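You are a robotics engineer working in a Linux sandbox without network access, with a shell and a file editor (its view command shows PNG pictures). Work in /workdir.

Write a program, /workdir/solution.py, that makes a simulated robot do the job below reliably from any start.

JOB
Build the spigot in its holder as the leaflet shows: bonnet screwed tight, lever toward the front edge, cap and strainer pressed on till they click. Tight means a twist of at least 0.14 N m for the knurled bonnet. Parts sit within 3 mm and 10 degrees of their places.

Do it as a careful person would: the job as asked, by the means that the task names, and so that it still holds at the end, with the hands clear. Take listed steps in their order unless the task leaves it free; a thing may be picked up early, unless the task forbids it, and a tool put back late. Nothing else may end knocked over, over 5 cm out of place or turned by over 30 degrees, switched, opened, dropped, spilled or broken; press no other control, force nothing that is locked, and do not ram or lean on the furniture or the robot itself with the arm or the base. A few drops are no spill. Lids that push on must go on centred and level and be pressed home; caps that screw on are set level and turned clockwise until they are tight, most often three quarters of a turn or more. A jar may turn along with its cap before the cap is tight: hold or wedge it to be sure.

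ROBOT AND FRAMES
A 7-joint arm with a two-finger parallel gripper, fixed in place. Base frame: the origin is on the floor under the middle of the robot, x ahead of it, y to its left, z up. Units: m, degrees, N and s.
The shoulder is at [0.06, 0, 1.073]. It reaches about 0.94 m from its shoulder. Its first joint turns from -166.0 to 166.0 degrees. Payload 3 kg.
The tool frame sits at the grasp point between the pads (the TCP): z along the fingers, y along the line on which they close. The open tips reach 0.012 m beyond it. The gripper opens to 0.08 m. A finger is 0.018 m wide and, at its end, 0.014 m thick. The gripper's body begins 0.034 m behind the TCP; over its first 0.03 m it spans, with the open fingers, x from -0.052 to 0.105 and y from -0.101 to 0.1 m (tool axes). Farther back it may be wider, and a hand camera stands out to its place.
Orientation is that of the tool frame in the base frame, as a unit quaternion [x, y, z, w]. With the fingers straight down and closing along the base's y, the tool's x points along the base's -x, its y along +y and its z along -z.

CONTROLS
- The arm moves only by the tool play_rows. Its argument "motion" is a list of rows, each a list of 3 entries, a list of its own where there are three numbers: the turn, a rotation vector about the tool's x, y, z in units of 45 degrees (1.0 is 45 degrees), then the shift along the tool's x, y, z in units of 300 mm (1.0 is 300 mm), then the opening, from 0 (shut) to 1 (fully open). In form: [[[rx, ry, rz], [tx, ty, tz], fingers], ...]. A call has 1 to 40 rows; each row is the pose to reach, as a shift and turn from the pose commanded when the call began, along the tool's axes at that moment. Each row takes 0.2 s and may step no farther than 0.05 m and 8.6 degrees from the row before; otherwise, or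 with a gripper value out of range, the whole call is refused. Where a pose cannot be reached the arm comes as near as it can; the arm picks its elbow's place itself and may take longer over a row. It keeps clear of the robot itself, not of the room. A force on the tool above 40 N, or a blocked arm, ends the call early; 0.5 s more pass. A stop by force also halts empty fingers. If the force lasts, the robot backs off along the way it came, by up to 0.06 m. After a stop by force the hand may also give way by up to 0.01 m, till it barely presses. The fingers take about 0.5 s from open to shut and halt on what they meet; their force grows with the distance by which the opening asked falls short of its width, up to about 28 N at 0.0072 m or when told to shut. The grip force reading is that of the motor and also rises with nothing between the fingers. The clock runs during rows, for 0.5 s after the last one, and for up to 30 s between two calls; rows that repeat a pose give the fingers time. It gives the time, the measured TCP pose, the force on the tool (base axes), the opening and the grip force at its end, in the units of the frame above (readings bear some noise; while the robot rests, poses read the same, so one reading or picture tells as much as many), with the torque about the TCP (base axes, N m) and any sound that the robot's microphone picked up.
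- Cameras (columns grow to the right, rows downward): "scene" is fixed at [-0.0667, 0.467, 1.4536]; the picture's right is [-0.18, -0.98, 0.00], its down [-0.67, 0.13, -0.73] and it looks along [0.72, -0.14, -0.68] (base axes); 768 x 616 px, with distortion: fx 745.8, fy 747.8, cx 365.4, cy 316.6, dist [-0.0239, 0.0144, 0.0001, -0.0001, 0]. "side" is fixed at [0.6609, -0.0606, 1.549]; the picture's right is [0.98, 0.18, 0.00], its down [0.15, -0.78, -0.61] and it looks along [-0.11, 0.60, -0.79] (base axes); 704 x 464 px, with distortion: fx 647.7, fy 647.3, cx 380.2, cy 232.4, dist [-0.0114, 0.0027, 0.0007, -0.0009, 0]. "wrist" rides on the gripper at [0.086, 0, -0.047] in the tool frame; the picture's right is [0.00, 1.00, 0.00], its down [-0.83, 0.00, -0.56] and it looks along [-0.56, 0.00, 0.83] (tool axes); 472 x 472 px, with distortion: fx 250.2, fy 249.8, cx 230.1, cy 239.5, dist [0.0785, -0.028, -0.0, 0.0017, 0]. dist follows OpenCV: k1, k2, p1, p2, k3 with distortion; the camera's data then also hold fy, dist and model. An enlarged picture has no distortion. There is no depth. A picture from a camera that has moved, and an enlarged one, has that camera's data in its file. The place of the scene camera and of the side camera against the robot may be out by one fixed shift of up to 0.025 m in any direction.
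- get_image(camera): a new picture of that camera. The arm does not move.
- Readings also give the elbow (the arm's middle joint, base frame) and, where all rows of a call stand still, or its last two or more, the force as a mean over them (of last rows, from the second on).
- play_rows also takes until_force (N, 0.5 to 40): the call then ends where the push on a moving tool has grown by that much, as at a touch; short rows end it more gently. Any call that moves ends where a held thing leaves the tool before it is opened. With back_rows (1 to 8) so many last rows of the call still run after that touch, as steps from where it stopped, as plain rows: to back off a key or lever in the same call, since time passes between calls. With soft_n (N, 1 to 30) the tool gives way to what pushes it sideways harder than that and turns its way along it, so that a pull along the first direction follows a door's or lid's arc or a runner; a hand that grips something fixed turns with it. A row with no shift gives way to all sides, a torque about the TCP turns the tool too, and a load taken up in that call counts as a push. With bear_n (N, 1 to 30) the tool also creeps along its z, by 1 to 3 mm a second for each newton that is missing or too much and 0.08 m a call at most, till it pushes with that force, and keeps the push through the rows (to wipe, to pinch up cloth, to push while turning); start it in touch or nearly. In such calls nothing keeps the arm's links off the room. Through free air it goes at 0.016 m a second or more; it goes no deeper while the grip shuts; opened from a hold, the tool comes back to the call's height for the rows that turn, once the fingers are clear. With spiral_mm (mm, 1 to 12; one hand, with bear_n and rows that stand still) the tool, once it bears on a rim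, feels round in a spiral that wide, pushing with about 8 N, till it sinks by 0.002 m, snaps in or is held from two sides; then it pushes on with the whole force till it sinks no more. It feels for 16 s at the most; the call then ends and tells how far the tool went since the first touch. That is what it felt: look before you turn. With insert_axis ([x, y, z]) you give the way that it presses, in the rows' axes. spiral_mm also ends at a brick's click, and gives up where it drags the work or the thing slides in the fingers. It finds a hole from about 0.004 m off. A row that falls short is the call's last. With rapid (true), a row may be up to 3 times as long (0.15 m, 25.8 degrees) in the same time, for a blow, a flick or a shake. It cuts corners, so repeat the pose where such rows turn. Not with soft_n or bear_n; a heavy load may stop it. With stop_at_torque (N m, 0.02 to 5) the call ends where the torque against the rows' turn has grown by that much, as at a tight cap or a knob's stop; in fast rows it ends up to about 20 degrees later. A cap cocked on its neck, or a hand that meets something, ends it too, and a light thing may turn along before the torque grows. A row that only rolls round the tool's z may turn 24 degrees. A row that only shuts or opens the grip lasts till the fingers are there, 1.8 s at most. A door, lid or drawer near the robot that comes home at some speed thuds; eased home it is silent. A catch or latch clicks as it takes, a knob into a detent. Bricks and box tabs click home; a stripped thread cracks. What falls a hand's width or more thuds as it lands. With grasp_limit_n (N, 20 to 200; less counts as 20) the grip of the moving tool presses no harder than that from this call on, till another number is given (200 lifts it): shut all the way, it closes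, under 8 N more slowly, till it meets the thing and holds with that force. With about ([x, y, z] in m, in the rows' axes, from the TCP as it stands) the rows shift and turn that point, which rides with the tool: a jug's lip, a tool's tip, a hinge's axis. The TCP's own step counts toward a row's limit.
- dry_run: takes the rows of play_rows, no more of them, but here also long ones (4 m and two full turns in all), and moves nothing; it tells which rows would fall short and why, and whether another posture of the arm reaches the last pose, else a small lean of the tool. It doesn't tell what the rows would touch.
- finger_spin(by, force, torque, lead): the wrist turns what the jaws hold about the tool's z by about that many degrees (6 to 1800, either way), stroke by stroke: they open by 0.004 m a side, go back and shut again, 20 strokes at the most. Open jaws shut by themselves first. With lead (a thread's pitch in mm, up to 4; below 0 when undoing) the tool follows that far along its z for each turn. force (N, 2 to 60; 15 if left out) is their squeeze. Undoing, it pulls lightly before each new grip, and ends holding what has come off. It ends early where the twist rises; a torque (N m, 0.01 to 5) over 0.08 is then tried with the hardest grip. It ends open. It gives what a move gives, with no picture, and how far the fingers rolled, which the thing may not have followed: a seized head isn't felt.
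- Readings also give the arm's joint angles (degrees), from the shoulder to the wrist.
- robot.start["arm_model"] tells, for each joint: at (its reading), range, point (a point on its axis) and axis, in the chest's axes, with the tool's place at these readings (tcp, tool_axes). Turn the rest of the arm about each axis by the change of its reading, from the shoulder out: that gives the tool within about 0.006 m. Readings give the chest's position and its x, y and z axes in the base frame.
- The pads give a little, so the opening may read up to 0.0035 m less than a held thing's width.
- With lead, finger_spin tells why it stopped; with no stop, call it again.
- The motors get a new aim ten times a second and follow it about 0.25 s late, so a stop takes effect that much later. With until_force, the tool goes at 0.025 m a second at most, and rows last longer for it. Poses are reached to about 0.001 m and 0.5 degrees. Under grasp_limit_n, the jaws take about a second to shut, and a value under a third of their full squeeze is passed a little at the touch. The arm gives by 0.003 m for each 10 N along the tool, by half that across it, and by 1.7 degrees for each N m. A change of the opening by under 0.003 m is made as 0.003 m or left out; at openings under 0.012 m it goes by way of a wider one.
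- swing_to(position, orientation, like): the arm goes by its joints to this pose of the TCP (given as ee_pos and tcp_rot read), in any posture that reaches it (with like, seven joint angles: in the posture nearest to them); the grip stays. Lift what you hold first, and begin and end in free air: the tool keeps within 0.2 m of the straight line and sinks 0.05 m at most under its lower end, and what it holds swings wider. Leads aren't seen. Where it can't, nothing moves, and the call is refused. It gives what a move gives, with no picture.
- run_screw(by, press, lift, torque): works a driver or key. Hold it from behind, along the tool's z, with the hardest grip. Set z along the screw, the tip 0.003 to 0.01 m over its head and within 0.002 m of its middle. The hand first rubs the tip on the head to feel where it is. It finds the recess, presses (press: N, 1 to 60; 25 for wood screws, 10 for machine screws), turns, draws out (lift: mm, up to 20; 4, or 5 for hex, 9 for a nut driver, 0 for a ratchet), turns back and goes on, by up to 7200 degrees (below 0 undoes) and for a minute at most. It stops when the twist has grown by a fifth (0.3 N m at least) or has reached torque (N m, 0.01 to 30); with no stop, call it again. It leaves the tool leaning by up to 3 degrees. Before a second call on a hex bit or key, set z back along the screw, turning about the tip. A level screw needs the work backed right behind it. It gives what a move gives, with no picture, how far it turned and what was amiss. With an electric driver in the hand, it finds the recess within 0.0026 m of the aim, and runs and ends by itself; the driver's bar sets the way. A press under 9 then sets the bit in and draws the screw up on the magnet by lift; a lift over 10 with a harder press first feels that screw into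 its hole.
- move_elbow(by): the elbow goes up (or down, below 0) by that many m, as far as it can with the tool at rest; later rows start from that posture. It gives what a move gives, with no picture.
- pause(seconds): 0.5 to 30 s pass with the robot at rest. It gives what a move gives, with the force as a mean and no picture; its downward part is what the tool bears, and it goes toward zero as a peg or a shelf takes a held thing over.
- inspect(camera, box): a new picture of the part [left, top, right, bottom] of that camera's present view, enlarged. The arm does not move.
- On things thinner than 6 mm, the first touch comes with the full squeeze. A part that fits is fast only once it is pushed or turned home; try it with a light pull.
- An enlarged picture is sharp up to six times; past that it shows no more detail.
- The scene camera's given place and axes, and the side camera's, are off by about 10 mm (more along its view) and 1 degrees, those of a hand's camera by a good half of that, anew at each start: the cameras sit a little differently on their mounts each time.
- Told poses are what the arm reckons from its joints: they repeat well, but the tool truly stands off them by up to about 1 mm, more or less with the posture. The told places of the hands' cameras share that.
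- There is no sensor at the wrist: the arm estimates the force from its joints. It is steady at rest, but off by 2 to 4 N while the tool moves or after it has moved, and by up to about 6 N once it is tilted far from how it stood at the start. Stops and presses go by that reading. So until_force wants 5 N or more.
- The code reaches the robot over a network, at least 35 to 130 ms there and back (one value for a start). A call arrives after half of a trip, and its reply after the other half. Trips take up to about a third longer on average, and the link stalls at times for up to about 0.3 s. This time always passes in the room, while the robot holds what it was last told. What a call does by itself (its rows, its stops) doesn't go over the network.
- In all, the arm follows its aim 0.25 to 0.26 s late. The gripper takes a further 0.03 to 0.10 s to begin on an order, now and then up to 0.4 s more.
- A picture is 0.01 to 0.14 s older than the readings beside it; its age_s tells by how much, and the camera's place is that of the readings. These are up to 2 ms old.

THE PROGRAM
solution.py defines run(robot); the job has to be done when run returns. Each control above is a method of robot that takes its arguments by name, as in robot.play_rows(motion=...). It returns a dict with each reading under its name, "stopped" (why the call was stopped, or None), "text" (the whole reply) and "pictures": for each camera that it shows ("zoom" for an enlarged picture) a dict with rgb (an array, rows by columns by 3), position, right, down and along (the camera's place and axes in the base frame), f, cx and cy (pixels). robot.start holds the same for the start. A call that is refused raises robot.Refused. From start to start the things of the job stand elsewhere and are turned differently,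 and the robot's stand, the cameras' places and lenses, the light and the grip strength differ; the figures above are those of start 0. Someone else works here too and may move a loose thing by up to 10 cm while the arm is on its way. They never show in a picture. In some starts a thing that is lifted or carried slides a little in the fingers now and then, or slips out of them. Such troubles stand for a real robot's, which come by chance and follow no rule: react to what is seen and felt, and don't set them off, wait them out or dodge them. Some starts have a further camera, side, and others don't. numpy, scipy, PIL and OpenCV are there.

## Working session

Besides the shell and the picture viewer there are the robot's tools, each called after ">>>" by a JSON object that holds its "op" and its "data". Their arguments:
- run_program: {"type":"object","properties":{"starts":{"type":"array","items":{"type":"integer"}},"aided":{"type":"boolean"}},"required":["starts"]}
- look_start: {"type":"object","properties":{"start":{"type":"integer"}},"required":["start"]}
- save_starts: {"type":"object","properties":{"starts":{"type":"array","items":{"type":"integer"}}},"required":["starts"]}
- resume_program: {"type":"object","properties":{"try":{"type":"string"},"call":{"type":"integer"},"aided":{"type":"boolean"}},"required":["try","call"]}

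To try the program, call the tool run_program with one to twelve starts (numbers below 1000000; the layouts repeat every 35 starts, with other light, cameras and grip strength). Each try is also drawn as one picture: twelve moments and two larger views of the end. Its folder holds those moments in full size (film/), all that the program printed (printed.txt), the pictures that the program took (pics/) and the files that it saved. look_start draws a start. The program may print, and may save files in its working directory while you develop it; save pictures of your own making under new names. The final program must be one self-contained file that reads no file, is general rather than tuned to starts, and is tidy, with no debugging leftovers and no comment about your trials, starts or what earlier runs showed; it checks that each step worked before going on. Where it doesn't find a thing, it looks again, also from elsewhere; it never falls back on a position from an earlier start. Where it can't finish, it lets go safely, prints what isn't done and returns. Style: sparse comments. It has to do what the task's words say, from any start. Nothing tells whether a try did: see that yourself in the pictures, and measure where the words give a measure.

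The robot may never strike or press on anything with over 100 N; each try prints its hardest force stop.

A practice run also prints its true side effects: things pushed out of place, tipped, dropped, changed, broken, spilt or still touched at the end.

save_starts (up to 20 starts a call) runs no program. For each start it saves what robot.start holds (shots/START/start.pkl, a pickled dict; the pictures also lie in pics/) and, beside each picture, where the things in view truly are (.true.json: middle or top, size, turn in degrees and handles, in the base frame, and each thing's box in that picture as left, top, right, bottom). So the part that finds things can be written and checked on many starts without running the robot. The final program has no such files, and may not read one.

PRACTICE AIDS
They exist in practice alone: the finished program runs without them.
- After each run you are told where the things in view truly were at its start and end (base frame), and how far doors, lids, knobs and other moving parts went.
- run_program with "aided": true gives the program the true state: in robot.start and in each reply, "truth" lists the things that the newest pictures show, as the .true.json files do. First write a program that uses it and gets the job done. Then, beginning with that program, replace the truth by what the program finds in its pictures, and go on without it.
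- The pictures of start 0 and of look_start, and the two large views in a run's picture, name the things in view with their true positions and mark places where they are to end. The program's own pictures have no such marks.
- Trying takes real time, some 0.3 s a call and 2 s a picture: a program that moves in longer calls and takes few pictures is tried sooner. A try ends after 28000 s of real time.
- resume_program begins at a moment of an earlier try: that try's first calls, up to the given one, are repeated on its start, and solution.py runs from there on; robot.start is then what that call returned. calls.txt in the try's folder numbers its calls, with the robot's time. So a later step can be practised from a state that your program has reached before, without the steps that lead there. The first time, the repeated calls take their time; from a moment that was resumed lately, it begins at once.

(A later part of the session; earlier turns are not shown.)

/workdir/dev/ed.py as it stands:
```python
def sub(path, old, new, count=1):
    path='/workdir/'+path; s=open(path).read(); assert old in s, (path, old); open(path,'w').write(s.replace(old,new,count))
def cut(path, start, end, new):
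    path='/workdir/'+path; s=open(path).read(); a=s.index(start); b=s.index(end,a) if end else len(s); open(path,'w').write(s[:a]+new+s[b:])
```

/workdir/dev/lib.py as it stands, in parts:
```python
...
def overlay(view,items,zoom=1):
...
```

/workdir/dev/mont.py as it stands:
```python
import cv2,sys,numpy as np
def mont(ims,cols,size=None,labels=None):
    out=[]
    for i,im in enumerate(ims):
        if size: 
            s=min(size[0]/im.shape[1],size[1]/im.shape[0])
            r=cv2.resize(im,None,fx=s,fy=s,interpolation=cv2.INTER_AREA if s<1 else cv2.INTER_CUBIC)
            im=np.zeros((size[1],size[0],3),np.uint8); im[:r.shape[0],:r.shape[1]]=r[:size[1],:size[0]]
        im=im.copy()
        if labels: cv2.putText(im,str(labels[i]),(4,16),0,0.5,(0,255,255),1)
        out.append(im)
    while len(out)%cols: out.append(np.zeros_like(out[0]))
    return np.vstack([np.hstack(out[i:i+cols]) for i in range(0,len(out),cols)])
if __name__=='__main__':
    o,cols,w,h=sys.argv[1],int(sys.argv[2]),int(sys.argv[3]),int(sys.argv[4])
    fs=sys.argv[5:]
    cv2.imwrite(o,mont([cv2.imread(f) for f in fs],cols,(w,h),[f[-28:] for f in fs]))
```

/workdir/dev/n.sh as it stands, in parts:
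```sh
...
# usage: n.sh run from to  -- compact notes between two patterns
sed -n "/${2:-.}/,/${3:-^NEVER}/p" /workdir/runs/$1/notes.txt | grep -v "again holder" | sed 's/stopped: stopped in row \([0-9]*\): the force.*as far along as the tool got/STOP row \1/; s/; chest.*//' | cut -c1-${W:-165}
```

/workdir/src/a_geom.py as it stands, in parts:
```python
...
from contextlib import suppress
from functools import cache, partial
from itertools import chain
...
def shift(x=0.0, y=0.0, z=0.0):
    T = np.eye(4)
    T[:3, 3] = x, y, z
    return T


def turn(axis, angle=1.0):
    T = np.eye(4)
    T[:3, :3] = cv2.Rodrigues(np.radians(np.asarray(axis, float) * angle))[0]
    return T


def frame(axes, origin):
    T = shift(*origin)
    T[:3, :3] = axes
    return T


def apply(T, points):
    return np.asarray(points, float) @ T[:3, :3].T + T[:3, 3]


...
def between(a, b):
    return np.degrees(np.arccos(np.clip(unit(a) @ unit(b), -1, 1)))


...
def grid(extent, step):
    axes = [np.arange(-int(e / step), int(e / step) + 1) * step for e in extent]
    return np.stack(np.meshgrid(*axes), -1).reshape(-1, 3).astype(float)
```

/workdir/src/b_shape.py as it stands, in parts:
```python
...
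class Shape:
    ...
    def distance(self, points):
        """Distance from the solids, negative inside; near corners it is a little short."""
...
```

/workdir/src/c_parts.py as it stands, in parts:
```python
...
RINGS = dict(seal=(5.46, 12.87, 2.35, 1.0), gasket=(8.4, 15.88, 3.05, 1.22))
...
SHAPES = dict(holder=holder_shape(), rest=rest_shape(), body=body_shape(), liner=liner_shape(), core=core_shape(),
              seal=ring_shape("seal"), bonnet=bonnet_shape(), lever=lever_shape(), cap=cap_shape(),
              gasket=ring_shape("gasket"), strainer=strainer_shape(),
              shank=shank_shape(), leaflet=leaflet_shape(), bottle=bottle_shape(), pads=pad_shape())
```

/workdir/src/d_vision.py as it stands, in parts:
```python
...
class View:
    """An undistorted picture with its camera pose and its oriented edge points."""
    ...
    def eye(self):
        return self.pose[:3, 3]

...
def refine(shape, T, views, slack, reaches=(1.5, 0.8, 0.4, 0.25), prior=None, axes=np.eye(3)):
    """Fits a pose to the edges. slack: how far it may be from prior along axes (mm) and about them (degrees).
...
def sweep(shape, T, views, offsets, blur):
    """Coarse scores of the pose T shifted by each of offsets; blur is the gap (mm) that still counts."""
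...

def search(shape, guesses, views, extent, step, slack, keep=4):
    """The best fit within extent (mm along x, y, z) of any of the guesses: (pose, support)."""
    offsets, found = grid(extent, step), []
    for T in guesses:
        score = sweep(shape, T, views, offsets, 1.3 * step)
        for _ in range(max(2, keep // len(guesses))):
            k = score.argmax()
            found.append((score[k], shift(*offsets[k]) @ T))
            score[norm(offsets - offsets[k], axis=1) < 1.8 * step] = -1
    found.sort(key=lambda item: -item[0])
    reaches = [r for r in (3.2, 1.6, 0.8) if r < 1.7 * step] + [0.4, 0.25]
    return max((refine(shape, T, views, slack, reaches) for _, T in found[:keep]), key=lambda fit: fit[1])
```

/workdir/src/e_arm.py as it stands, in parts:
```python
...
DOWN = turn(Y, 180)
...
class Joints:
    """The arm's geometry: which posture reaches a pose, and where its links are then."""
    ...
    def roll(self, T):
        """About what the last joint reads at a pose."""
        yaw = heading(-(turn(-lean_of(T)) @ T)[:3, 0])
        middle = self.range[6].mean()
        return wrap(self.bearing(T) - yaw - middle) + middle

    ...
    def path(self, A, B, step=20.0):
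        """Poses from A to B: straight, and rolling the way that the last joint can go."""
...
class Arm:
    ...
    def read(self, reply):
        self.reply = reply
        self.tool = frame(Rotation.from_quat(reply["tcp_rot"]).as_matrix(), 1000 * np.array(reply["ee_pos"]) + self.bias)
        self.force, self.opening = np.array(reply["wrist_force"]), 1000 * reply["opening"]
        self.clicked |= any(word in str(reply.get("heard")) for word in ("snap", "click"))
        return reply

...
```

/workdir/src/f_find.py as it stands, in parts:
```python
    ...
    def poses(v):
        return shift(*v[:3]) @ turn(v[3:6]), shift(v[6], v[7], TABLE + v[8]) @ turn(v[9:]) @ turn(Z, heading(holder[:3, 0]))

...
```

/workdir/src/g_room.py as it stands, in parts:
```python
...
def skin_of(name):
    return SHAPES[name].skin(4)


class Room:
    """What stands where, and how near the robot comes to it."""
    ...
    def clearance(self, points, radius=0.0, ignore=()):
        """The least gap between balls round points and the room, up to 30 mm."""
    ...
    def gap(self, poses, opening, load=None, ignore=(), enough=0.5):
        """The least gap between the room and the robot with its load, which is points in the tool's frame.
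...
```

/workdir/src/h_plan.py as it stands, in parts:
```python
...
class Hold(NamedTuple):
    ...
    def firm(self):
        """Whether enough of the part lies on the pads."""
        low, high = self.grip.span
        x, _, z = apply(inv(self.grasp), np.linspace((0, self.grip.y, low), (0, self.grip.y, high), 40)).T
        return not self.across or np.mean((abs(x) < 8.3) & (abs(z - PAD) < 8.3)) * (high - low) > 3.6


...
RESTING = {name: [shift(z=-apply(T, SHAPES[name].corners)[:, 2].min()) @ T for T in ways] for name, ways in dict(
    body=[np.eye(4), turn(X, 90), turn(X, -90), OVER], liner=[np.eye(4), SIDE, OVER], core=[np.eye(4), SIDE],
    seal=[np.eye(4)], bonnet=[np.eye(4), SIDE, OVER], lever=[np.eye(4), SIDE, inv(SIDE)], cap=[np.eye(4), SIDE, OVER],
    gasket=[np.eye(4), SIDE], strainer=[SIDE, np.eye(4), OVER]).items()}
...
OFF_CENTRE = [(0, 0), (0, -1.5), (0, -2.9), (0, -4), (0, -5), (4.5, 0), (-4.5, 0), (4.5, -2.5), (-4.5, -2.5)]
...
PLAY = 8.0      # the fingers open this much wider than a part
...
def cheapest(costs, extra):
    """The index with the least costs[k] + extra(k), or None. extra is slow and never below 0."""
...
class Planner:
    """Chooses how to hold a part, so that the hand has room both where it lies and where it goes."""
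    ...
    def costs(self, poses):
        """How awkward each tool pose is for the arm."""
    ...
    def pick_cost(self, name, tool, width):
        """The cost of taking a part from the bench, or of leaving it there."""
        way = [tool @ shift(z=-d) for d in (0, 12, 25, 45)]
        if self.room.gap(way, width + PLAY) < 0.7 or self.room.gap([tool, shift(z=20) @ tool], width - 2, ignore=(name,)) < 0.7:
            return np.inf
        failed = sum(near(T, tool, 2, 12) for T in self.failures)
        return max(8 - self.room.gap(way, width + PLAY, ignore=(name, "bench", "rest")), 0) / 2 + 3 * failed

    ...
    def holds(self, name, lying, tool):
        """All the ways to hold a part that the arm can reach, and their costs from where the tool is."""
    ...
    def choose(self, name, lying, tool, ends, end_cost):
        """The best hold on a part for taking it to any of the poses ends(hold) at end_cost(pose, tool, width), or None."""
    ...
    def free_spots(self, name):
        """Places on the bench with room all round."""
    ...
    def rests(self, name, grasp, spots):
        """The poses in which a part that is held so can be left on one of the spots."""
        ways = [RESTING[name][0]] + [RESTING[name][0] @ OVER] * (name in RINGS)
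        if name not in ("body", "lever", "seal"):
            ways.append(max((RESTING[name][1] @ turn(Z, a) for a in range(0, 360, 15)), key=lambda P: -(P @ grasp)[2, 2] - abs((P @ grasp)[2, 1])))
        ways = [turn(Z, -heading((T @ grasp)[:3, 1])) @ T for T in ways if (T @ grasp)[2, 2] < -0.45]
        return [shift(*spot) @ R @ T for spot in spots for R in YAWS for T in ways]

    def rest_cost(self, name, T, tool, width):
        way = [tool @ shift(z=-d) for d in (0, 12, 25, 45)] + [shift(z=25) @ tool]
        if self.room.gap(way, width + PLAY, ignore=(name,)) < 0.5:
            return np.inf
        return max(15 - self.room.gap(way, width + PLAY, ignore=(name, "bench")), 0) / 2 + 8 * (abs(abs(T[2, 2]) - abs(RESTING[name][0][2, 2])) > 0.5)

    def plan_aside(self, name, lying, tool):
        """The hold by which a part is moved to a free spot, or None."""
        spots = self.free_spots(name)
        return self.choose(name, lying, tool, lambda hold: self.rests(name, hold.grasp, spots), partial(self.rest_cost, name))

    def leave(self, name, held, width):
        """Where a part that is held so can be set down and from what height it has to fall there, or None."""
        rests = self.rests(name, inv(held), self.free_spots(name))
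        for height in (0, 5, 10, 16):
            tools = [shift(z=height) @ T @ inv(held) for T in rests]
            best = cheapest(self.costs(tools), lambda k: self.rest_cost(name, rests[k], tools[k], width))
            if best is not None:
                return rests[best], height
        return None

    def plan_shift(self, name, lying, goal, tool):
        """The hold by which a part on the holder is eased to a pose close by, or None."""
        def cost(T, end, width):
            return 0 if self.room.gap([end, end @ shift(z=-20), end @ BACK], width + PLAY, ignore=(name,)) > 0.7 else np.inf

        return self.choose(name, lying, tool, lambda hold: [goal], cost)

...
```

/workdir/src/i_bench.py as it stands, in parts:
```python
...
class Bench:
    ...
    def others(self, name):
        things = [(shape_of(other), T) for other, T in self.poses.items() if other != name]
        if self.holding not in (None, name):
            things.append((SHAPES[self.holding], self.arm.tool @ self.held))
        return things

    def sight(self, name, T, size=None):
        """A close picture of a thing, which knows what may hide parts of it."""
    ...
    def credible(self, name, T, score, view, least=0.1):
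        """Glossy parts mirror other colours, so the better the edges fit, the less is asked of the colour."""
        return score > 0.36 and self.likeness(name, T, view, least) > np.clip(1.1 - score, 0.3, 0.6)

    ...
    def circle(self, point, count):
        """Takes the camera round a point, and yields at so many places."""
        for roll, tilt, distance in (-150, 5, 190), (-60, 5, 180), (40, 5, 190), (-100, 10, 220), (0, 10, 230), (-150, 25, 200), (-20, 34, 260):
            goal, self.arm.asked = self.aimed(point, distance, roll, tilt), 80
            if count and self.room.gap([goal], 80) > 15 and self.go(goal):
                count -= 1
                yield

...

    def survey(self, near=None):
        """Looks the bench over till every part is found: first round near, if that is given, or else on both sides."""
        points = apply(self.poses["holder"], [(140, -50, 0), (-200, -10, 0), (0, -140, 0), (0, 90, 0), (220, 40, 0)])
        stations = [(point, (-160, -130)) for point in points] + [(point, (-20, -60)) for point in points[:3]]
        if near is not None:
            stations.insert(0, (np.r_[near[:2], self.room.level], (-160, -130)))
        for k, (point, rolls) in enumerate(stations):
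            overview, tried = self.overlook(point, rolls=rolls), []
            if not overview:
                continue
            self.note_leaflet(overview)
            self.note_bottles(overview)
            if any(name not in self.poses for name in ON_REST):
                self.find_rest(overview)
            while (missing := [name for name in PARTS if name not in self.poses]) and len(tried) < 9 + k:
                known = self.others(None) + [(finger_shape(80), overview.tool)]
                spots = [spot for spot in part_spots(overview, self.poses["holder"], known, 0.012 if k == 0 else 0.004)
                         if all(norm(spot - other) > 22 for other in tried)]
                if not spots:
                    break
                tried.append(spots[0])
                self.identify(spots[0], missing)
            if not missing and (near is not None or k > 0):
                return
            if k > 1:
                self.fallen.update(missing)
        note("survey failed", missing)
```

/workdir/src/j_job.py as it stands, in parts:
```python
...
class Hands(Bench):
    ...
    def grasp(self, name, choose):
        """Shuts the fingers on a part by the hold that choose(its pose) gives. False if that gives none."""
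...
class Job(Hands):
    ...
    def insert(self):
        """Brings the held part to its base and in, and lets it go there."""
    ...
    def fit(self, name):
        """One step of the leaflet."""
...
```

```bash
cd /workdir; for d in runs/043_*; do echo == $d; grep -E "dropped|AGAIN|FAILED|left the|Unfinished|hemmed" $d/notes.txt | sed 's/stopped: stopped in//; s/the commanded pose.*//' | cut -c1-150; done | head -110; tail -5 runs/043_start3/notes.txt; cat runs/043_start3/printed.txt
```

```text
== runs/043_start0
c47 dropped seal 8 from [715.2, 389.1, 754.6] at [593.7, 473.1, 875.1] ([0.61, 0.327, 0.742], -61.0, 180)
c67 dropped gasket 4 from [687.2, 341.3, 761.7] at [593.7, 473.2, 874.8] ([0.617, 0.424, 0.756], -121.0, 90)
c86 dropped strainer 8 from [645.2, 300.1, 757.9] at [593.3, 472.5, 875.0] ([0.68, 0.394, 0.751], -48.0, 93)
c94 AGAIN the cap is not where it was
c107 dropped lever 4 from [520.6, 344.0, 740.0] at [593.7, 473.1, 875.4] ([0.521, 0.393, 0.746], 126.0, 0)
c127 dropped bonnet 5 from [522.8, 611.6, 739.9] at [593.8, 473.3, 875.3] ([0.545, 0.565, 0.75], 139.0, 180)
c147 dropped core 3 from [469.5, 410.0, 739.0] at [569.1, 460.7, 865.5] ([0.494, 0.462, 0.75], 17.0, 90)
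c155 AGAIN the liner is not where it was
c168 dropped body 3 from [442.0, 560.4, 740.3] at [572.2, 485.2, 864.0] ([0.515, 0.519, 0.758], 1.0, 0)
== runs/043_start1
c46 dropped gasket 8 from [554.1, 610.3, 761.5] at [435.2, 556.7, 875.5] ([0.475, 0.526, 0.748], -173.0, 20)
c65 dropped strainer 4 from [527.0, 555.8, 757.8] at [435.0, 557.2, 875.5] ([0.441, 0.554, 0.794], -102.0, 60)
c85 dropped cap 8 from [504.4, 474.4, 739.7] at [435.1, 555.8, 875.8] []
c100 dropped lever 4 from [401.1, 445.4, 739.7] at [435.1, 556.9, 875.7] ([0.449, 0.465, 0.746], -175.0, 180)
c120 dropped bonnet 2 from [324.0, 526.6, 739.8] at [435.5, 556.7, 875.3] ([0.374, 0.54, 0.75], -165.0, 0)
c139 dropped core 2 from [289.6, 675.5, 738.8] at [392.9, 590.8, 857.6] ([0.364, 0.663, 0.75], 133.0, 90)
c159 dropped liner 2 from [287.7, 453.5, 739.2] at [393.0, 527.0, 852.2] ([0.344, 0.463, 0.753], 48.0, 90)
c179 dropped body 4 from [652.3, 497.5, 739.8] at [462.3, 548.6, 866.7] ([0.53, 0.515, 0.761], -138.0, 11)
== runs/043_start12
c48 dropped seal 8 from [594.1, 525.4, 753.9] at [483.4, 506.3, 873.8] ([0.477, 0.506, 0.776], -110.0, 0)
c67 dropped gasket 4 from [618.9, 476.0, 761.1] at [483.7, 506.0, 874.1] []
c82 dropped strainer 4 from [630.7, 418.1, 757.3] at [483.7, 505.8, 873.9] ([0.54, 0.513, 0.751], -54.0, 93)
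c102 dropped cap 3 from [613.9, 347.4, 739.3] at [515.5, 466.4, 849.9] ([0.611, 0.422, 0.748], 114.0, 89)
c122 dropped lever 2 from [560.5, 334.9, 739.3] at [512.9, 441.8, 838.4] ([0.519, 0.389, 0.746], -115.0, 0)
c141 dropped bonnet 2 from [287.0, 618.5, 739.5] at [361.1, 576.4, 827.2] ([0.284, 0.597, 0.75], 151.0, 0)
c161 dropped core 2 from [372.4, 518.9, 738.3] at [483.8, 506.6, 874.0] ([0.38, 0.432, 0.75], -125.0, 90)
c181 dropped liner 4 from [525.6, 648.0, 738.7] at [484.1, 505.9, 874.0] ([0.493, 0.553, 0.763], 36.0, 0)
c200 dropped body 2 from [371.3, 364.8, 739.3] at [451.8, 466.0, 852.6] ([0.4, 0.41, 0.758], 84.0, 0)
== runs/043_start13
c46 dropped gasket 8 from [593.5, 562.5, 761.2] at [433.8, 605.5, 874.2] []
c61 dropped strainer 4 from [581.8, 504.8, 757.5] at [434.4, 604.4, 875.3] ([0.544, 0.598, 0.751], -77.0, 93)
c81 dropped cap 4 from [508.2, 503.0, 739.3] at [434.2, 605.1, 874.2] ([0.641, 0.462, 0.748], 155.0, 0)
c100 dropped lever 3 from [483.2, 424.3, 739.5] at [446.3, 560.2, 850.7] ([0.449, 0.518, 0.746], -134.0, 0)
c120 dropped bonnet 2 from [224.0, 656.2, 739.3] at [278.4, 641.8, 831.3] ([0.225, 0.651, 0.75], -86.0, 0)
c141 dropped core 2 from [296.9, 565.2, 738.4] at [410.9, 598.4, 863.9] ([0.344, 0.579, 0.773], 113.0, 0)
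c154 AGAIN the fingers met something beside the liner
c168 dropped body 2 from [312.5, 472.8, 739.3] at [399.6, 566.8, 852.9] ([0.347, 0.509, 0.758], -118.0, 0)
== runs/043_start3
c44 dropped gasket 8 from [558.5, 606.7, 761.2] at [433.7, 604.3, 874.2] []
c57 dropped strainer 4 from [524.9, 560.3, 757.6] at [434.5, 604.2, 874.5] []
c70 dropped cap 3 from [544.0, 422.0, 739.2] at [489.2, 513.2, 834.3] []
c83 dropped lever 2 from [412.7, 505.9, 739.5] at [425.2, 564.4, 843.0] []
c96 dropped bonnet 5 from [345.8, 607.3, 739.2] at [434.2, 604.9, 874.2] []
c111 dropped core 5 from [543.3, 731.3, 738.4] at [452.3, 624.9, 869.8] []
c126 dropped liner 4 from [495.9, 437.6, 738.5] at [434.0, 604.2, 874.2] []
c139 dropped body 3 from [255.8, 546.3, 739.3] at [407.8, 595.3, 864.0] []
== runs/043_start5
c45 dropped gasket 8 from [688.2, 522.7, 761.5] at [535.3, 503.1, 874.6] []
c60 dropped strainer 4 from [670.9, 466.3, 757.5] at [535.4, 503.6, 874.5] ([0.559, 0.62, 0.751], -36.0, 93)
c68 AGAIN the cap is not where it was
c82 dropped lever 4 from [503.7, 363.7, 739.8] at [534.8, 503.1, 874.8] ([0.52, 0.427, 0.751], 4.0, 171)
c93 AGAIN the fingers met something above the bonnet
c107 dropped core 3 from [429.9, 580.5, 738.8] at [513.7, 518.9, 864.8] ([0.403, 0.587, 0.75], 61.0, 90)
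c127 dropped liner 2 from [565.4, 368.1, 738.7] at [540.8, 480.7, 861.0] ([0.541, 0.436, 0.757], -5.0, 70)
c147 dropped body 2 from [394.3, 409.2, 739.4] at [495.0, 476.5, 853.4] ([0.441, 0.442, 0.758], -136.0, 0)
== runs/043_start7
c47 dropped gasket 8 from [502.7, 615.7, 761.1] at [383.9, 555.4, 874.3] ([0.11, 0.485, 0.756], 20.0, 90)
c63 dropped strainer 4 from [479.6, 561.8, 757.5] at [384.2, 555.9, 874.1] ([0.551, 0.484, 0.751], -44.0, 93)
c74 AGAIN the fingers met something above the cap
c88 dropped lever 8 from [415.2, 398.3, 739.4] at [384.6, 555.1, 873.5] ([0.456, 0.557, 0.746], -8.0, 0)
c107 dropped bonnet 4 from [333.4, 607.7, 739.6] at [384.5, 555.3, 874.4] ([0.265, 0.564, 0.761], -76.0, 90)
c127 dropped core 5 from [350.5, 425.5, 738.4] at [384.6, 555.4, 873.5] ([0.32, 0.444, 0.75], 89.0, 90)
c146 dropped liner 3 from [205.8, 544.4, 738.5] at [358.8, 553.7, 862.6] []
c159 dropped body 2 from [255.1, 460.2, 739.3] at [363.4, 539.3, 862.1] ([0.3, 0.494, 0.758], -36.0, 0)
== runs/043_start9
c45 dropped gasket 8 from [565.9, 552.6, 761.7] at [484.6, 505.3, 875.4] ([0.528, 0.671, 0.756], 84.0, 90)
c62 dropped strainer 4 from [572.3, 493.7, 758.0] at [484.3, 504.6, 875.1] ([0.533, 0.473, 0.751], 29.0, 93)
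c82 dropped cap 8 from [633.6, 405.0, 739.9] at [484.1, 504.4, 875.2] ([0.481, 0.507, 0.782], 29.0, 0)
c101 dropped lever 4 from [511.6, 418.5, 740.1] at [494.2, 486.4, 862.5] ([0.516, 0.419, 0.746], -77.0, 180)
c121 dropped bonnet 5 from [374.3, 525.4, 739.8] at [484.0, 505.3, 875.0] ([0.463, 0.509, 0.806], -28.0, 3)
c140 dropped core 3 from [314.7, 527.3, 739.1] at [460.6, 508.3, 866.3] ([0.328, 0.497, 0.75], 110.0, 90)
c149 AGAIN the liner is not where it was
c162 dropped body 3 from [453.5, 640.6, 740.0] at [473.2, 559.3, 857.5] ([0.458, 0.635, 0.758], -66.0, 0)
c128 body plan lean 0 roll -61 G [-0.0 0.0 35.2 | z 0.000 -0.000 -1.000 yaw 165.0] 34.10
c131    stayed 0.76 [0.0, -0.0, 0.0] moved 0.76 [0.0, -0.0, 0.0]
c131 body lies [256.3 545.9 739.9 | z -0.000 0.002 1.000 yaw 145.9] 0.76 change [0.01 -0.04 0.04 | 0.0 0.1 0.0] #51
c135 in hand [0.7 -0.1 35.1 | z -0.003 0.001 -1.000 yaw 165.1] 0.69 change [0.2, 0.4, -0.2] [-0.2, -0.0, 0.0] open 32.80 41.00 #52
c139 dropped body 3 from [255.8, 546.3, 739.3] at [407.8, 595.3, 864.0] []
```

```bash
cd /workdir; grep -n "seal" runs/043_start1/notes.txt runs/043_start3/notes.txt | cut -c1-160; python3 - <<'E'
import pickle
for s in (3,12,5):
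    D=pickle.load(open(f'/workdir/runs/043_start{s}/log.pkl','rb'))['views']
    print(s,[len(d['truth'] or []) for d in D])
E
```

```text
runs/043_start1/notes.txt:5:c11 seal on rest [-0.01 56.15 14.72 | -0.4 -0.2 0.0] 0.81 #6
runs/043_start3/notes.txt:5:c11 seal on rest [0.02 56.14 14.75 | -1.2 -0.3 0.0] 0.82 #6
3 [16, 16, 16, 16, 10, 10, 10, 10, 10, 10, 10, 10, 10, 10, 10, 10, 10, 10, 15, 14, 14, 14, 16, 16, 16, 0, 0, 0, 0, 0, 0, 0, 0, 0, 0, 0, 0, 0, 0, 0, 0, 0, 0, 0, 0, 0, 0, 0, 0, 0, 0, 0, 0, 0]
12 [16, 16, 16, 16, 10, 10, 10, 10, 10, 10, 10, 10, 10, 10, 10, 10, 10, 10, 10, 10, 10, 15, 15, 14, 14, 14, 16, 16, 16, 14, 14, 14, 14, 16, 16, 16, 0, 0, 0, 0, 14, 16, 16, 16, 16, 16, 16, 13, 16, 16, 16, 14, 14, 14, 13, 15, 14, 13, 16, 16, 16, 14, 16, 16, 16, 16, 16, 16, 14, 16, 16, 16, 15, 16, 16, 14, 14, 14, 14, 16, 16, 16, 13, 16, 16, 16]
5 [15, 15, 15, 15, 10, 10, 10, 10, 10, 10, 10, 10, 10, 10, 10, 10, 10, 10, 15, 15, 15, 14, 14, 14, 16, 16, 16, 14, 16, 16, 16, 14, 15, 14, 14, 16, 14, 15, 14, 14, 14, 14, 14, 14, 16, 16, 16, 14, 16, 16, 16, 14, 15, 14, 14, 14, 14, 14, 16, 16, 16, 14, 16, 16, 16]
```

View /workdir/runs/043_start3/film.png

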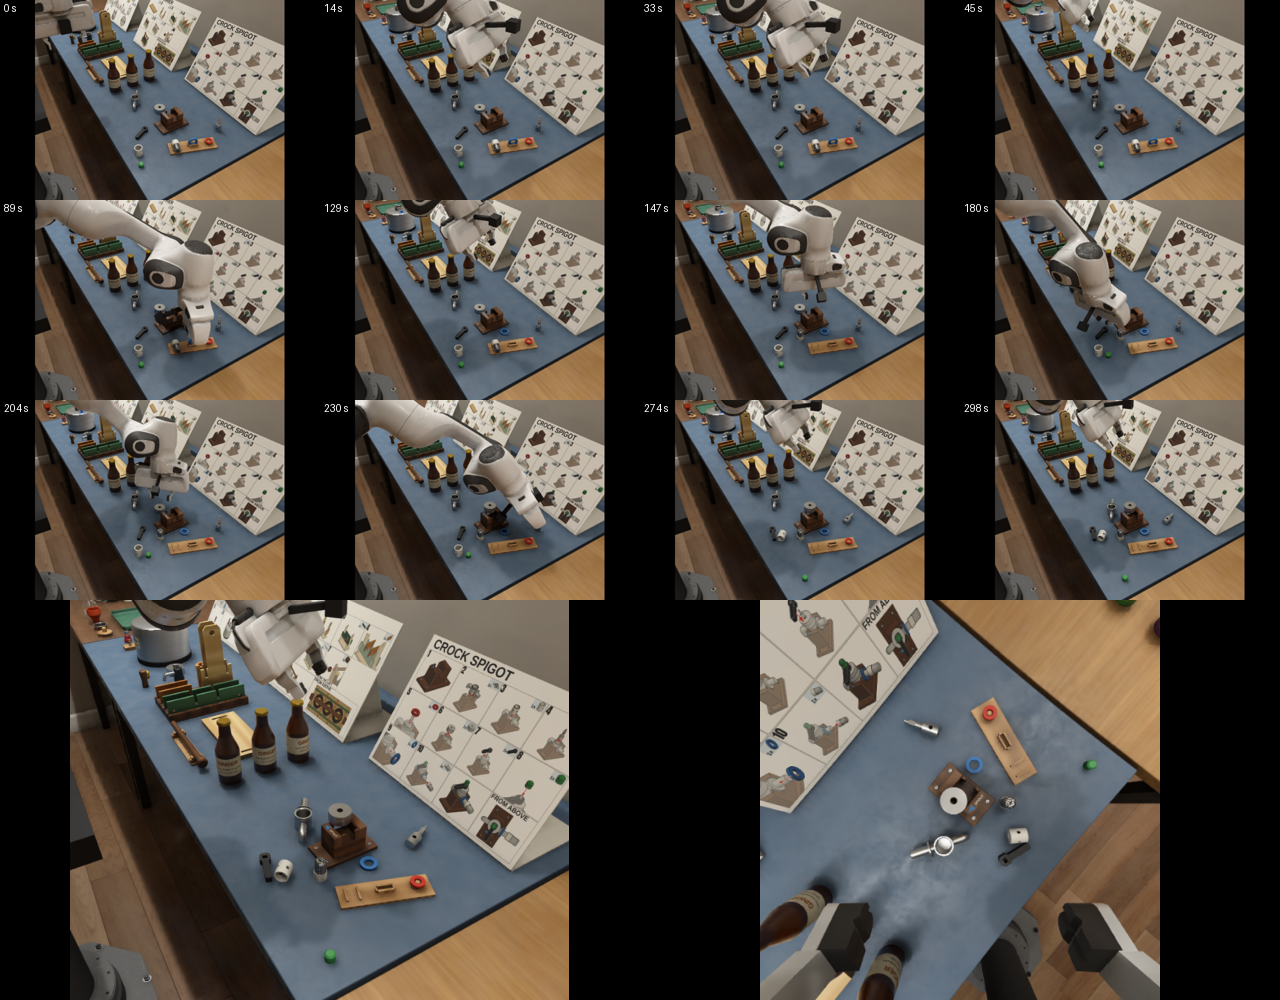

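```bash
cd /workdir; cat > dev/t33.py <<'E'
exec(open('dev/lib.py').read())
def note(*a): pass
run=sys.argv[1]; s=int(run.split('start')[1])
D=pickle.load(open(f'runs/{run}/log.pkl','rb'))['views']
room=Room(Joints(pickle.load(open(f'shots/{s}/start.pkl','rb')))); room.poses.update(D[24]['poses']); room.level=room.poses['holder'][2,3]
pl=Planner(room); T=room.poses['seal']; print(T.round(3), room.level)
t=time.time(); h=pl.plan_aside('seal',T,DOWN); print(h,time.time()-t)
hs=sorted(pl.holds('seal',T,DOWN),key=lambda h:h[1]); h=hs[0][0]
for x,z in OFF_CENTRE:
    g=h._replace(grasp=h.grasp@shift(x,0,z)); R=pl.rests('seal',h.grasp,pl.free_spots('seal'))[0]
    print(x,z,g.firm(),pl.pick_cost('seal',g.lying@g.grasp,g.width),pl.rest_cost('seal',R,R@g.grasp,g.width),(R@g.grasp)[2,3]-room.level, room.gap([R@g.grasp],33.7,ignore=('seal',)))
E
OMP_NUM_THREADS=1 python3 dev/t33.py 043_start1
```

```text
[[ 9.79000e-01  2.02000e-01 -2.00000e-03  5.65185e+02]
 [-2.02000e-01  9.79000e-01  8.00000e-03  6.64697e+02]
 [ 4.00000e-03 -8.00000e-03  1.00000e+00  7.54378e+02]
 [ 0.00000e+00  0.00000e+00  0.00000e+00  1.00000e+00]] 740.4007773612262
None 7.820588111877441
0 0 True inf inf 11.55596556012074 -4.35085185605967
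0 -1.5 False inf inf 12.965504491299612 -3.14379178500601
0 -2.9 False inf inf 14.28107416039984 -2.8655076296126536
0 -4 False 3.177659929569421 inf 15.31473604326436 -2.631252191681102
0 -5 False 2.689641181765783 inf 16.254428664050238 -1.8248487534464388
4.5 0 True inf inf 10.0168749151552 -3.3393765504659854
-4.5 0 True inf inf 13.09505620508628 -4.36479232390834
4.5 -2.5 False inf inf 12.366106467119948 -2.5848167136342326
-4.5 -2.5 False inf inf 15.444287757051029 -3.2804584712122677
```

```bash
cd /workdir; cat >> dev/t33.py <<'E'
for h,c in hs[:40:4]:
    tool=h.lying@h.grasp; out={}
    for w in (h.width+PLAY,h.width-2):
      for o in room.poses:
        if o=='seal' and w<h.width: continue
        g=room.gap([tool@shift(z=-d) for d in (0,12,25,45)] if w>h.width else [tool],w,ignore=[k for k in room.poses if k!=o]+['bench'],enough=-50)
        if g<1.5: out[o,round(w)]=round(float(g),1)
    print('%.1f lean %.0f roll %.0f'%(c,between(-Z,tool[:3,2]),room.joints.roll(tool)),out)
print(room.poses['rest'][:3,3])
E
OMP_NUM_THREADS=1 python3 dev/t33.py 043_start1 | tail -11
```

```text
1.9 lean 20 roll -12 {('strainer', 34): -2.2, ('strainer', 24): -2.2}
2.3 lean 20 roll -28 {('strainer', 34): -2.5, ('strainer', 24): -2.5}
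2.5 lean 30 roll -12 {('rest', 34): -5.0, ('strainer', 34): -4.4, ('rest', 24): -4.2, ('strainer', 24): -4.3}
2.7 lean 30 roll 22 {('holder', 34): -10.4, ('rest', 34): -2.4, ('gasket', 34): -5.2, ('holder', 24): -6.5, ('rest', 24): -2.5, ('gasket', 24): -5.2}
2.8 lean 34 roll -12 {('rest', 34): -5.4, ('strainer', 34): -4.4, ('rest', 24): -5.4, ('strainer', 24): -3.2}
3.1 lean 28 roll -142 {}
3.2 lean 20 roll -159 {}
3.3 lean 34 roll 39 {('holder', 34): -6.1, ('holder', 24): -6.1}
3.4 lean 28 roll -158 {}
3.7 lean 34 roll -141 {}
[553.88101948 609.70153628 739.65890683]
```

```bash
cd /workdir; python3 - <<'E'
exec(open('dev/ed.py').read())
H='src/h_plan.py'
cut(H,'    def rest_cost(','    def plan_shift(','''    def rest_cost(self, name, T, tool, width):
        """The cost of leaving a part at T, where the tool has that pose, and from what height it has to fall there."""
        toppled = abs(abs(T[2, 2]) - abs(RESTING[name][0][2, 2])) > 0.5
        for height in (0, 3, 6, 10, 16):
            way = shift(z=height) @ np.array([tool @ shift(z=-d) for d in (0, 12, 25, 45)] + [shift(z=25) @ tool])
            if self.room.gap(way, width + PLAY, ignore=(name,)) > 0.5:
                return max(15 - self.room.gap(way, width + PLAY, ignore=(name, "bench")), 0) / 2 + 8 * toppled + height, height
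        return np.inf, None

    def plan_aside(self, name, lying, tool):
        """The hold by which a part is moved to a free spot, or None."""
        spots = self.free_spots(name)
        return self.choose(name, lying, tool, lambda hold: self.rests(name, hold.grasp, spots), lambda *end: self.rest_cost(name, *end)[0])

    def leave(self, name, held, width):
        """Where a part that is held so can be set down and from what height it has to fall there, or None."""
        rests = self.rests(name, inv(held), self.free_spots(name))
        rest = cache(lambda k: self.rest_cost(name, rests[k], rests[k] @ inv(held), width))
        best = cheapest(self.costs([T @ inv(held) for T in rests]), lambda k: rest(k)[0])
        return None if best is None else (rests[best], rest(best)[1])

''')
sub('src/a_geom.py','import cache, partial','import cache')
E
grep -n partial src/*.py; sed -i '/^hs=sorted/,$d' dev/t33.py; OMP_NUM_THREADS=1 python3 dev/t33.py 043_start1 | tail -6 | cut -c1-200; cat > dev/t34.py <<'E'
import sys,pickle,cv2,numpy as np,glob
sys.path.insert(0,'/workdir/dev')
from mont import mont
ims=[];lab=[]
for run in sorted(glob.glob('runs/043_*')):
    L=pickle.load(open(run+'/log.pkl','rb'))
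    for k,d in enumerate(L['drops']):
        if d['views']:
            ims.append(cv2.imdecode(L['views'][d['views'][0]]['png'],1)[:,:,::-1].copy()); lab.append(f"{run.split('start')[1]}.{k} {d['name']} {len(d['views'])}")
print(len(ims)); cv2.imwrite('v/m1.png',mont(ims,8,(240,240),lab))
E
python3 dev/t34.py
```

```text
         7.54377574e+02],
       [ 0.00000000e+00,  0.00000000e+00,  0.00000000e+00,
         1.00000000e+00]]), grasp=array([[ 0.66446302,  0.70710678,  0.24184476, -0.79808772],
       [ 0.66446302, -0.70710678,  0.24184476, -0.79808772],
       [ 0.34202014,  0.        , -0.93969262,  9.35449274],
       [ 0.        ,  0.        ,  0.        ,  1.        ]]), grip=Grip(width=25.7, span=(-2.3, 2.3), y=0.0, turns=(0, 15, 30, 45, 60, 75, 90, 105, 120, 135, 150, 165, 180, 195, 210, 225, 240, 255, 2
46
```

View /workdir/v/m1.png

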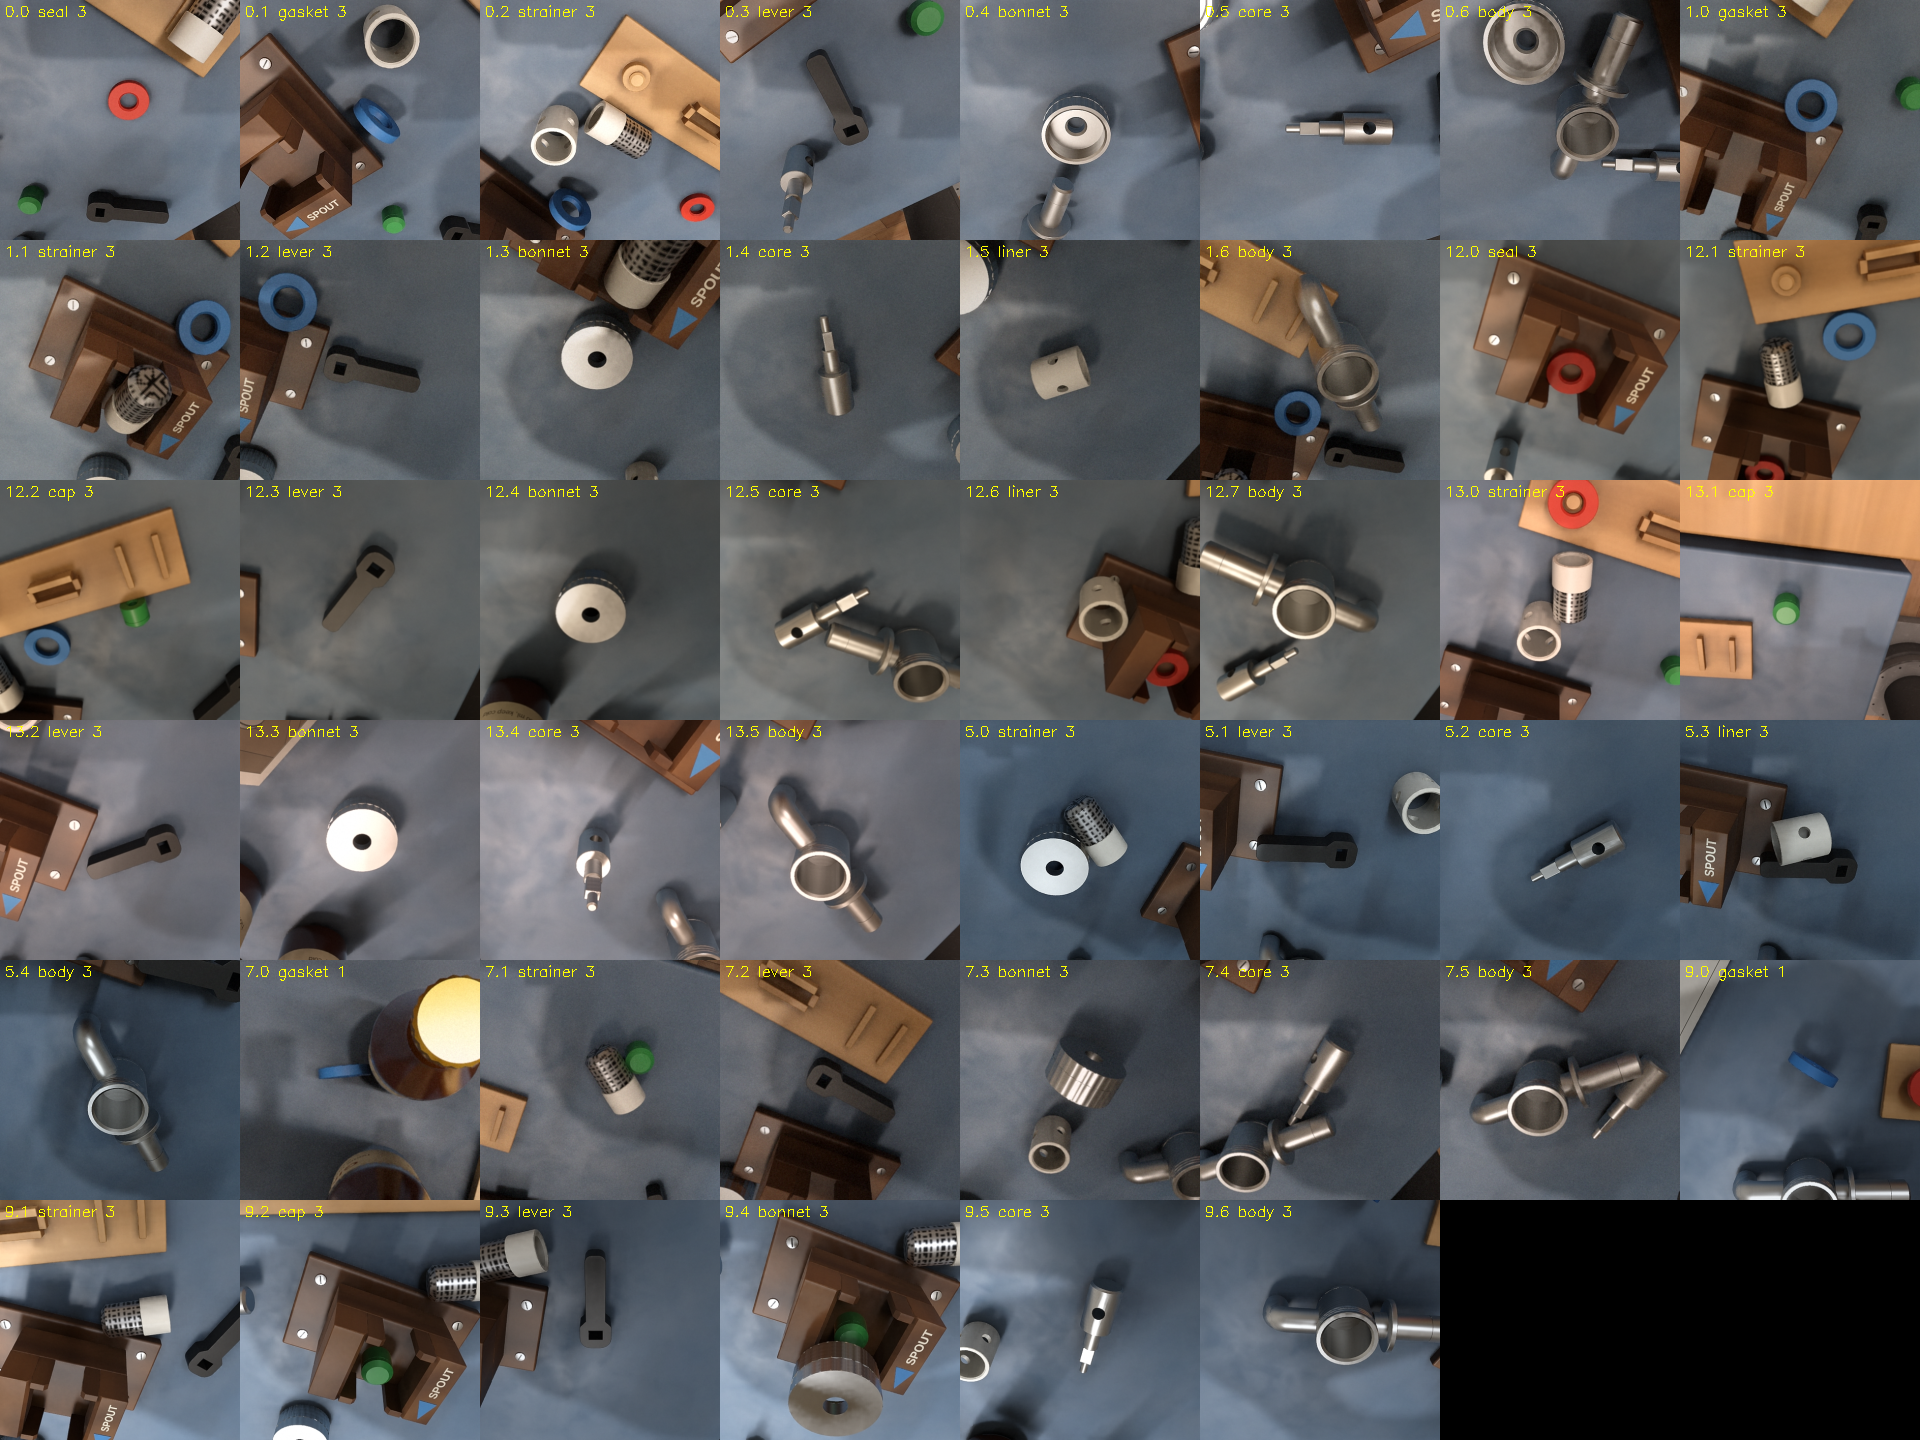

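```bash
cd /workdir; python3 - <<'E'
exec(open('dev/ed.py').read())
cut('src/d_vision.py','def search(','ZZZZ','') if 0 else None
s=open('src/d_vision.py').read()
s=s[:s.index('def search(')]+'''def candidates(shape, guesses, views, offsets, step, keep):
    """The likeliest poses among the guesses shifted by any of offsets, which lie step apart."""
    found = []
    for T in guesses:
        score = sweep(shape, T, views, offsets, 1.3 * step)
        for _ in range(max(2, keep // len(guesses))):
            k = score.argmax()
            found.append((score[k], shift(*offsets[k]) @ T))
            score[norm(offsets - offsets[k], axis=1) < 1.8 * step] = -1
    return [T for _, T in sorted(found, key=lambda item: -item[0])[:keep]]


def search(shape, guesses, views, extent, step, slack, keep=4):
    """The best fit within extent (mm along x, y, z) of any of the guesses: (pose, support)."""
    reaches = [r for r in (3.2, 1.6, 0.8) if r < 1.7 * step] + [0.4, 0.25]
    fits = [refine(shape, T, views, slack, reaches) for T in candidates(shape, guesses, views, grid(extent, step), step, keep)]
    return max(fits, key=lambda fit: fit[1])
'''
open('src/d_vision.py','w').write(s)
sub('src/h_plan.py','''TILTS = ''','''
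def attitudes(name):
    """Turns of a part, about 15 degrees apart, that cover the ways in which it can come to lie."""
    if name in ("body", "lever"):
        tips = [np.eye(4)] + [turn(Y if name == "body" else X, a) for a in (-14, 14)]
        return [turn(Z, a) @ tip @ T for T in RESTING[name] for tip in tips for a in range(0, 360, 12)]
    return [turn(Z, a) @ turn(Y, polar) for polar in range(0, 91 if name in RINGS else 181, 15)
            for a in np.linspace(0, 360, 1 + int(24 * np.sin(np.radians(polar))), endpoint=False)]


TILTS = ''')
sub('src/i_bench.py','''    def survey(''','''    def examine(self, name, spot):
        """Looks round a spot from several sides for a part that may lie anyhow and on anything. True if it is there."""
        shape, centre = SHAPES[name], np.r_[spot[:2], self.room.level]
        views = [self.sight(name, shift(*centre + 20 * Z - shape.middle), 170) for _ in self.circle(centre + 20 * Z, 3)]
        offsets = grid((36, 36, 66), 3) + 66 * Z
        gaps = np.min([offsets[:, 2]] + [other.distance(apply(inv(T), centre + offsets)) for other, T in self.others(name)], 0)
        offsets = offsets[(gaps > 1) & (gaps < min(shape.radius, 36))]
        screens = [view.screens for view in views]
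        for view in views:
            view.screens = view.screens[:1]
        guesses = [shift(*centre) @ frame(R[:3, :3], -R[:3, :3] @ shape.middle) for R in attitudes(name)]
        found = candidates(shape, guesses, views, offsets, 3, 30)
        for view, hiding in zip(views, screens):
            view.screens = hiding
        fits = []
        for T in found:
            T = refine(shape, T, views, (5, 5, 5, 12, 12, 12), (3.2, 1.6, 0.8))[0]
            singles = [refine(shape, T, [view], (0.6, 0.6, 0.6, 1, 1, 1), (0.8, 0.4, 0.25)) for view in views]
            scores = [score * self.credible(name, P, score, view) for (P, score), view in zip(singles, views)]
            fits.append((np.mean(sorted(scores)[-2:]), T, scores, self.room.clearance(apply(T, skin_of(name)), ignore=(name,))))
        self.fits_ = fits
        return max(fits, key=lambda fit: fit[0])

    def survey(''')
E
cat > dev/t35.py <<'E'
exec(open('dev/lib.py').read())
def note(*a): pass
ims=[];lab=[]
part=sys.argv[1]
for run in sys.argv[2:]:
    run,_,sel=run.partition(':')
    L=pickle.load(open(f'runs/043_start{run}/log.pkl','rb')); D=L['views']
    def V(i):
        d=D[i]; v=View(dict(rgb=cv2.imdecode(d['png'],1),f=d['f'],cx=d['centre'][0],cy=d['centre'][1]),d['pose']); v.tool=d['tool']; return v
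    for k,d in enumerate(L['drops']):
        if sel and str(k) not in sel.split(','): continue
        job=Job.__new__(Job); job.holding=None; job.built=[]; job.bench=d['bench']; job.room=Room(None); job.room.level=d['level']; job.poses=job.room.poses; job.poses.update(d['poses'])
        class A: pass
        job.arm=A(); job.arm.opening=80; vs=[V(i) for i in d['views']]; it=iter(vs); job.arm.look=lambda *a:next(it); job.circle=lambda *a:range(len(vs))
        n=d['name']; t0=time.time(); r=job.examine(n,d['spot'])
        if isinstance(r,tuple): score,T,scores,cl=r; rank=[f[0] for f in job.fits_].index(score)
        else: score,T,scores,cl,rank=float(r),job.poses.get(n,np.eye(4)),[],0,0
        c=apply(T,(SHAPES[n].corners.min(0)+SHAPES[n].corners.max(0))/2*((1,1,1) if n!='body' else (0,0,1))); t=d['truth']
        print(f'{run}.{k} {n} {score:.2f}',np.round(scores,2),'rank',rank,'clear %.1f'%cl,'err',(c-np.array(t['centre'])*1000).round(0),'tilt %.0f/%d'%(between(T[:3,2],Z),t['tilt']),'%.0fs'%(time.time()-t0),flush=True)
        ims.append(overlay(vs[0],[(SHAPES[n],T)])); lab.append(f'{run}.{k} {n}')
cv2.imwrite(f'v/{part}.png',mont(ims,8,(240,240),lab))
E
export OMP_NUM_THREADS=1; timeout 570 python3 dev/t35.py a 0 1 > /tmp/o1 & timeout 570 python3 dev/t35.py b 12 9 > /tmp/o2; wait; cat /tmp/o1 /tmp/o2
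```

```text
0.0 seal 0.88 [0.88 0.87 0.87] rank 0 clear 0.5 err [-1. -1.  0.] tilt 0/180 14s
0.1 gasket 0.82 [0.81 0.8  0.82] rank 0 clear 1.0 err [-0. -1.  0.] tilt 90/90 23s
0.2 strainer 0.63 [0.46 0.53 0.74] rank 3 clear -0.7 err [-1. -1. -1.] tilt 91/93 55s
0.3 lever 0.90 [0.86 0.9  0.9 ] rank 4 clear 0.3 err [-0. -1. -0.] tilt 0/0 100s
0.4 bonnet 0.71 [0.73 0.65 0.69] rank 3 clear 0.7 err [-1. -0.  0.] tilt 0/180 44s
0.5 core 0.23 [0.46 0.   0.  ] rank 5 clear -2.4 err [-1.  1.  0.] tilt 84/90 54s
0.6 body 0.73 [0.72 0.7  0.74] rank 0 clear 0.7 err [-0. -0. -0.] tilt 0/0 81s
1.0 gasket 0.77 [0.75 0.79 0.71] rank 0 clear -0.2 err [1. 2. 0.] tilt 20/20 24s
1.1 strainer 0.62 [0.54 0.51 0.7 ] rank 0 clear -0.4 err [-0.  2. -0.] tilt 60/60 72s
1.2 lever 0.81 [0.84 0.78 0.77] rank 3 clear -0.4 err [-1.  2. -0.] tilt 0/180 100s
12.0 seal 0.74 [0.76 0.72 0.71] rank 0 clear -0.1 err [-1.  1. -0.] tilt 1/0 23s
12.1 strainer 0.71 [0.55 0.75 0.66] rank 0 clear -0.3 err [-2.  1. -1.] tilt 93/93 58s
12.2 cap 0.70 [0.74 0.54 0.65] rank 4 clear -0.1 err [-1.  2. -1.] tilt 89/89 18s
12.3 lever 0.81 [0.75 0.86 0.73] rank 11 clear 0.2 err [-1.  1. -1.] tilt 1/0 59s
12.4 bonnet 0.72 [0.7  0.69 0.74] rank 6 clear 0.1 err [-1.  1. -1.] tilt 1/0 38s
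12.5 core 0.18 [0.37 0.   0.  ] rank 6 clear -5.4 err [-4. -2. -7.] tilt 104/90 63s
12.6 liner 0.72 [0.73 0.7  0.71] rank 1 clear 0.8 err [-2.  1. -0.] tilt 180/0 52s
12.7 body 0.70 [0.71 0.69 0.68] rank 0 clear 0.9 err [-1.  1. -1.] tilt 0/0 79s
9.0 gasket 0.67 [0.67] rank 5 clear 0.9 err [-1.  1.  0.] tilt 90/90 4s
9.1 strainer 0.78 [0.83 0.73 0.7 ] rank 0 clear 0.3 err [-0.  0.  0.] tilt 93/93 68s
9.2 cap 0.88 [0.81 0.87 0.88] rank 11 clear -0.3 err [-1.  0. -1.] tilt 0/0 43s
```

```bash
cd /workdir; python3 - <<'E'
import sys,pickle,cv2,numpy as np
sys.path.insert(0,'/workdir/dev')
from mont import mont
ims=[];lab=[]
for run,k in ((1,5),(5,3),(0,5),(12,5)):
    L=pickle.load(open(f'runs/043_start{run}/log.pkl','rb')); d=L['drops'][k]
    for i in d['views']:
        D=L['views'][i]; im=cv2.imdecode(D['png'],1)[:,:,::-1]
        p=(np.array(d['truth']['centre'])*1000-D['pose'][:3,3])@D['pose'][:3,:3]; u,v=(D['centre']+D['f']*p[:2]/p[2]).astype(int)
        h=int(D['f']/p[2]*(26 if d['name']=='liner' else 40)); im=cv2.copyMakeBorder(im,h,h,h,h,0)[v:v+2*h,u:u+2*h]
        ims.append(cv2.resize(im,(300,300),interpolation=cv2.INTER_CUBIC)); lab.append(f"{run}.{k} {d['truth']['yaw']} {d['truth']['tilt']}")
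cv2.imwrite('v/m1.png',mont(ims,6,(300,300),lab))
E
```

```text
(no output)
```

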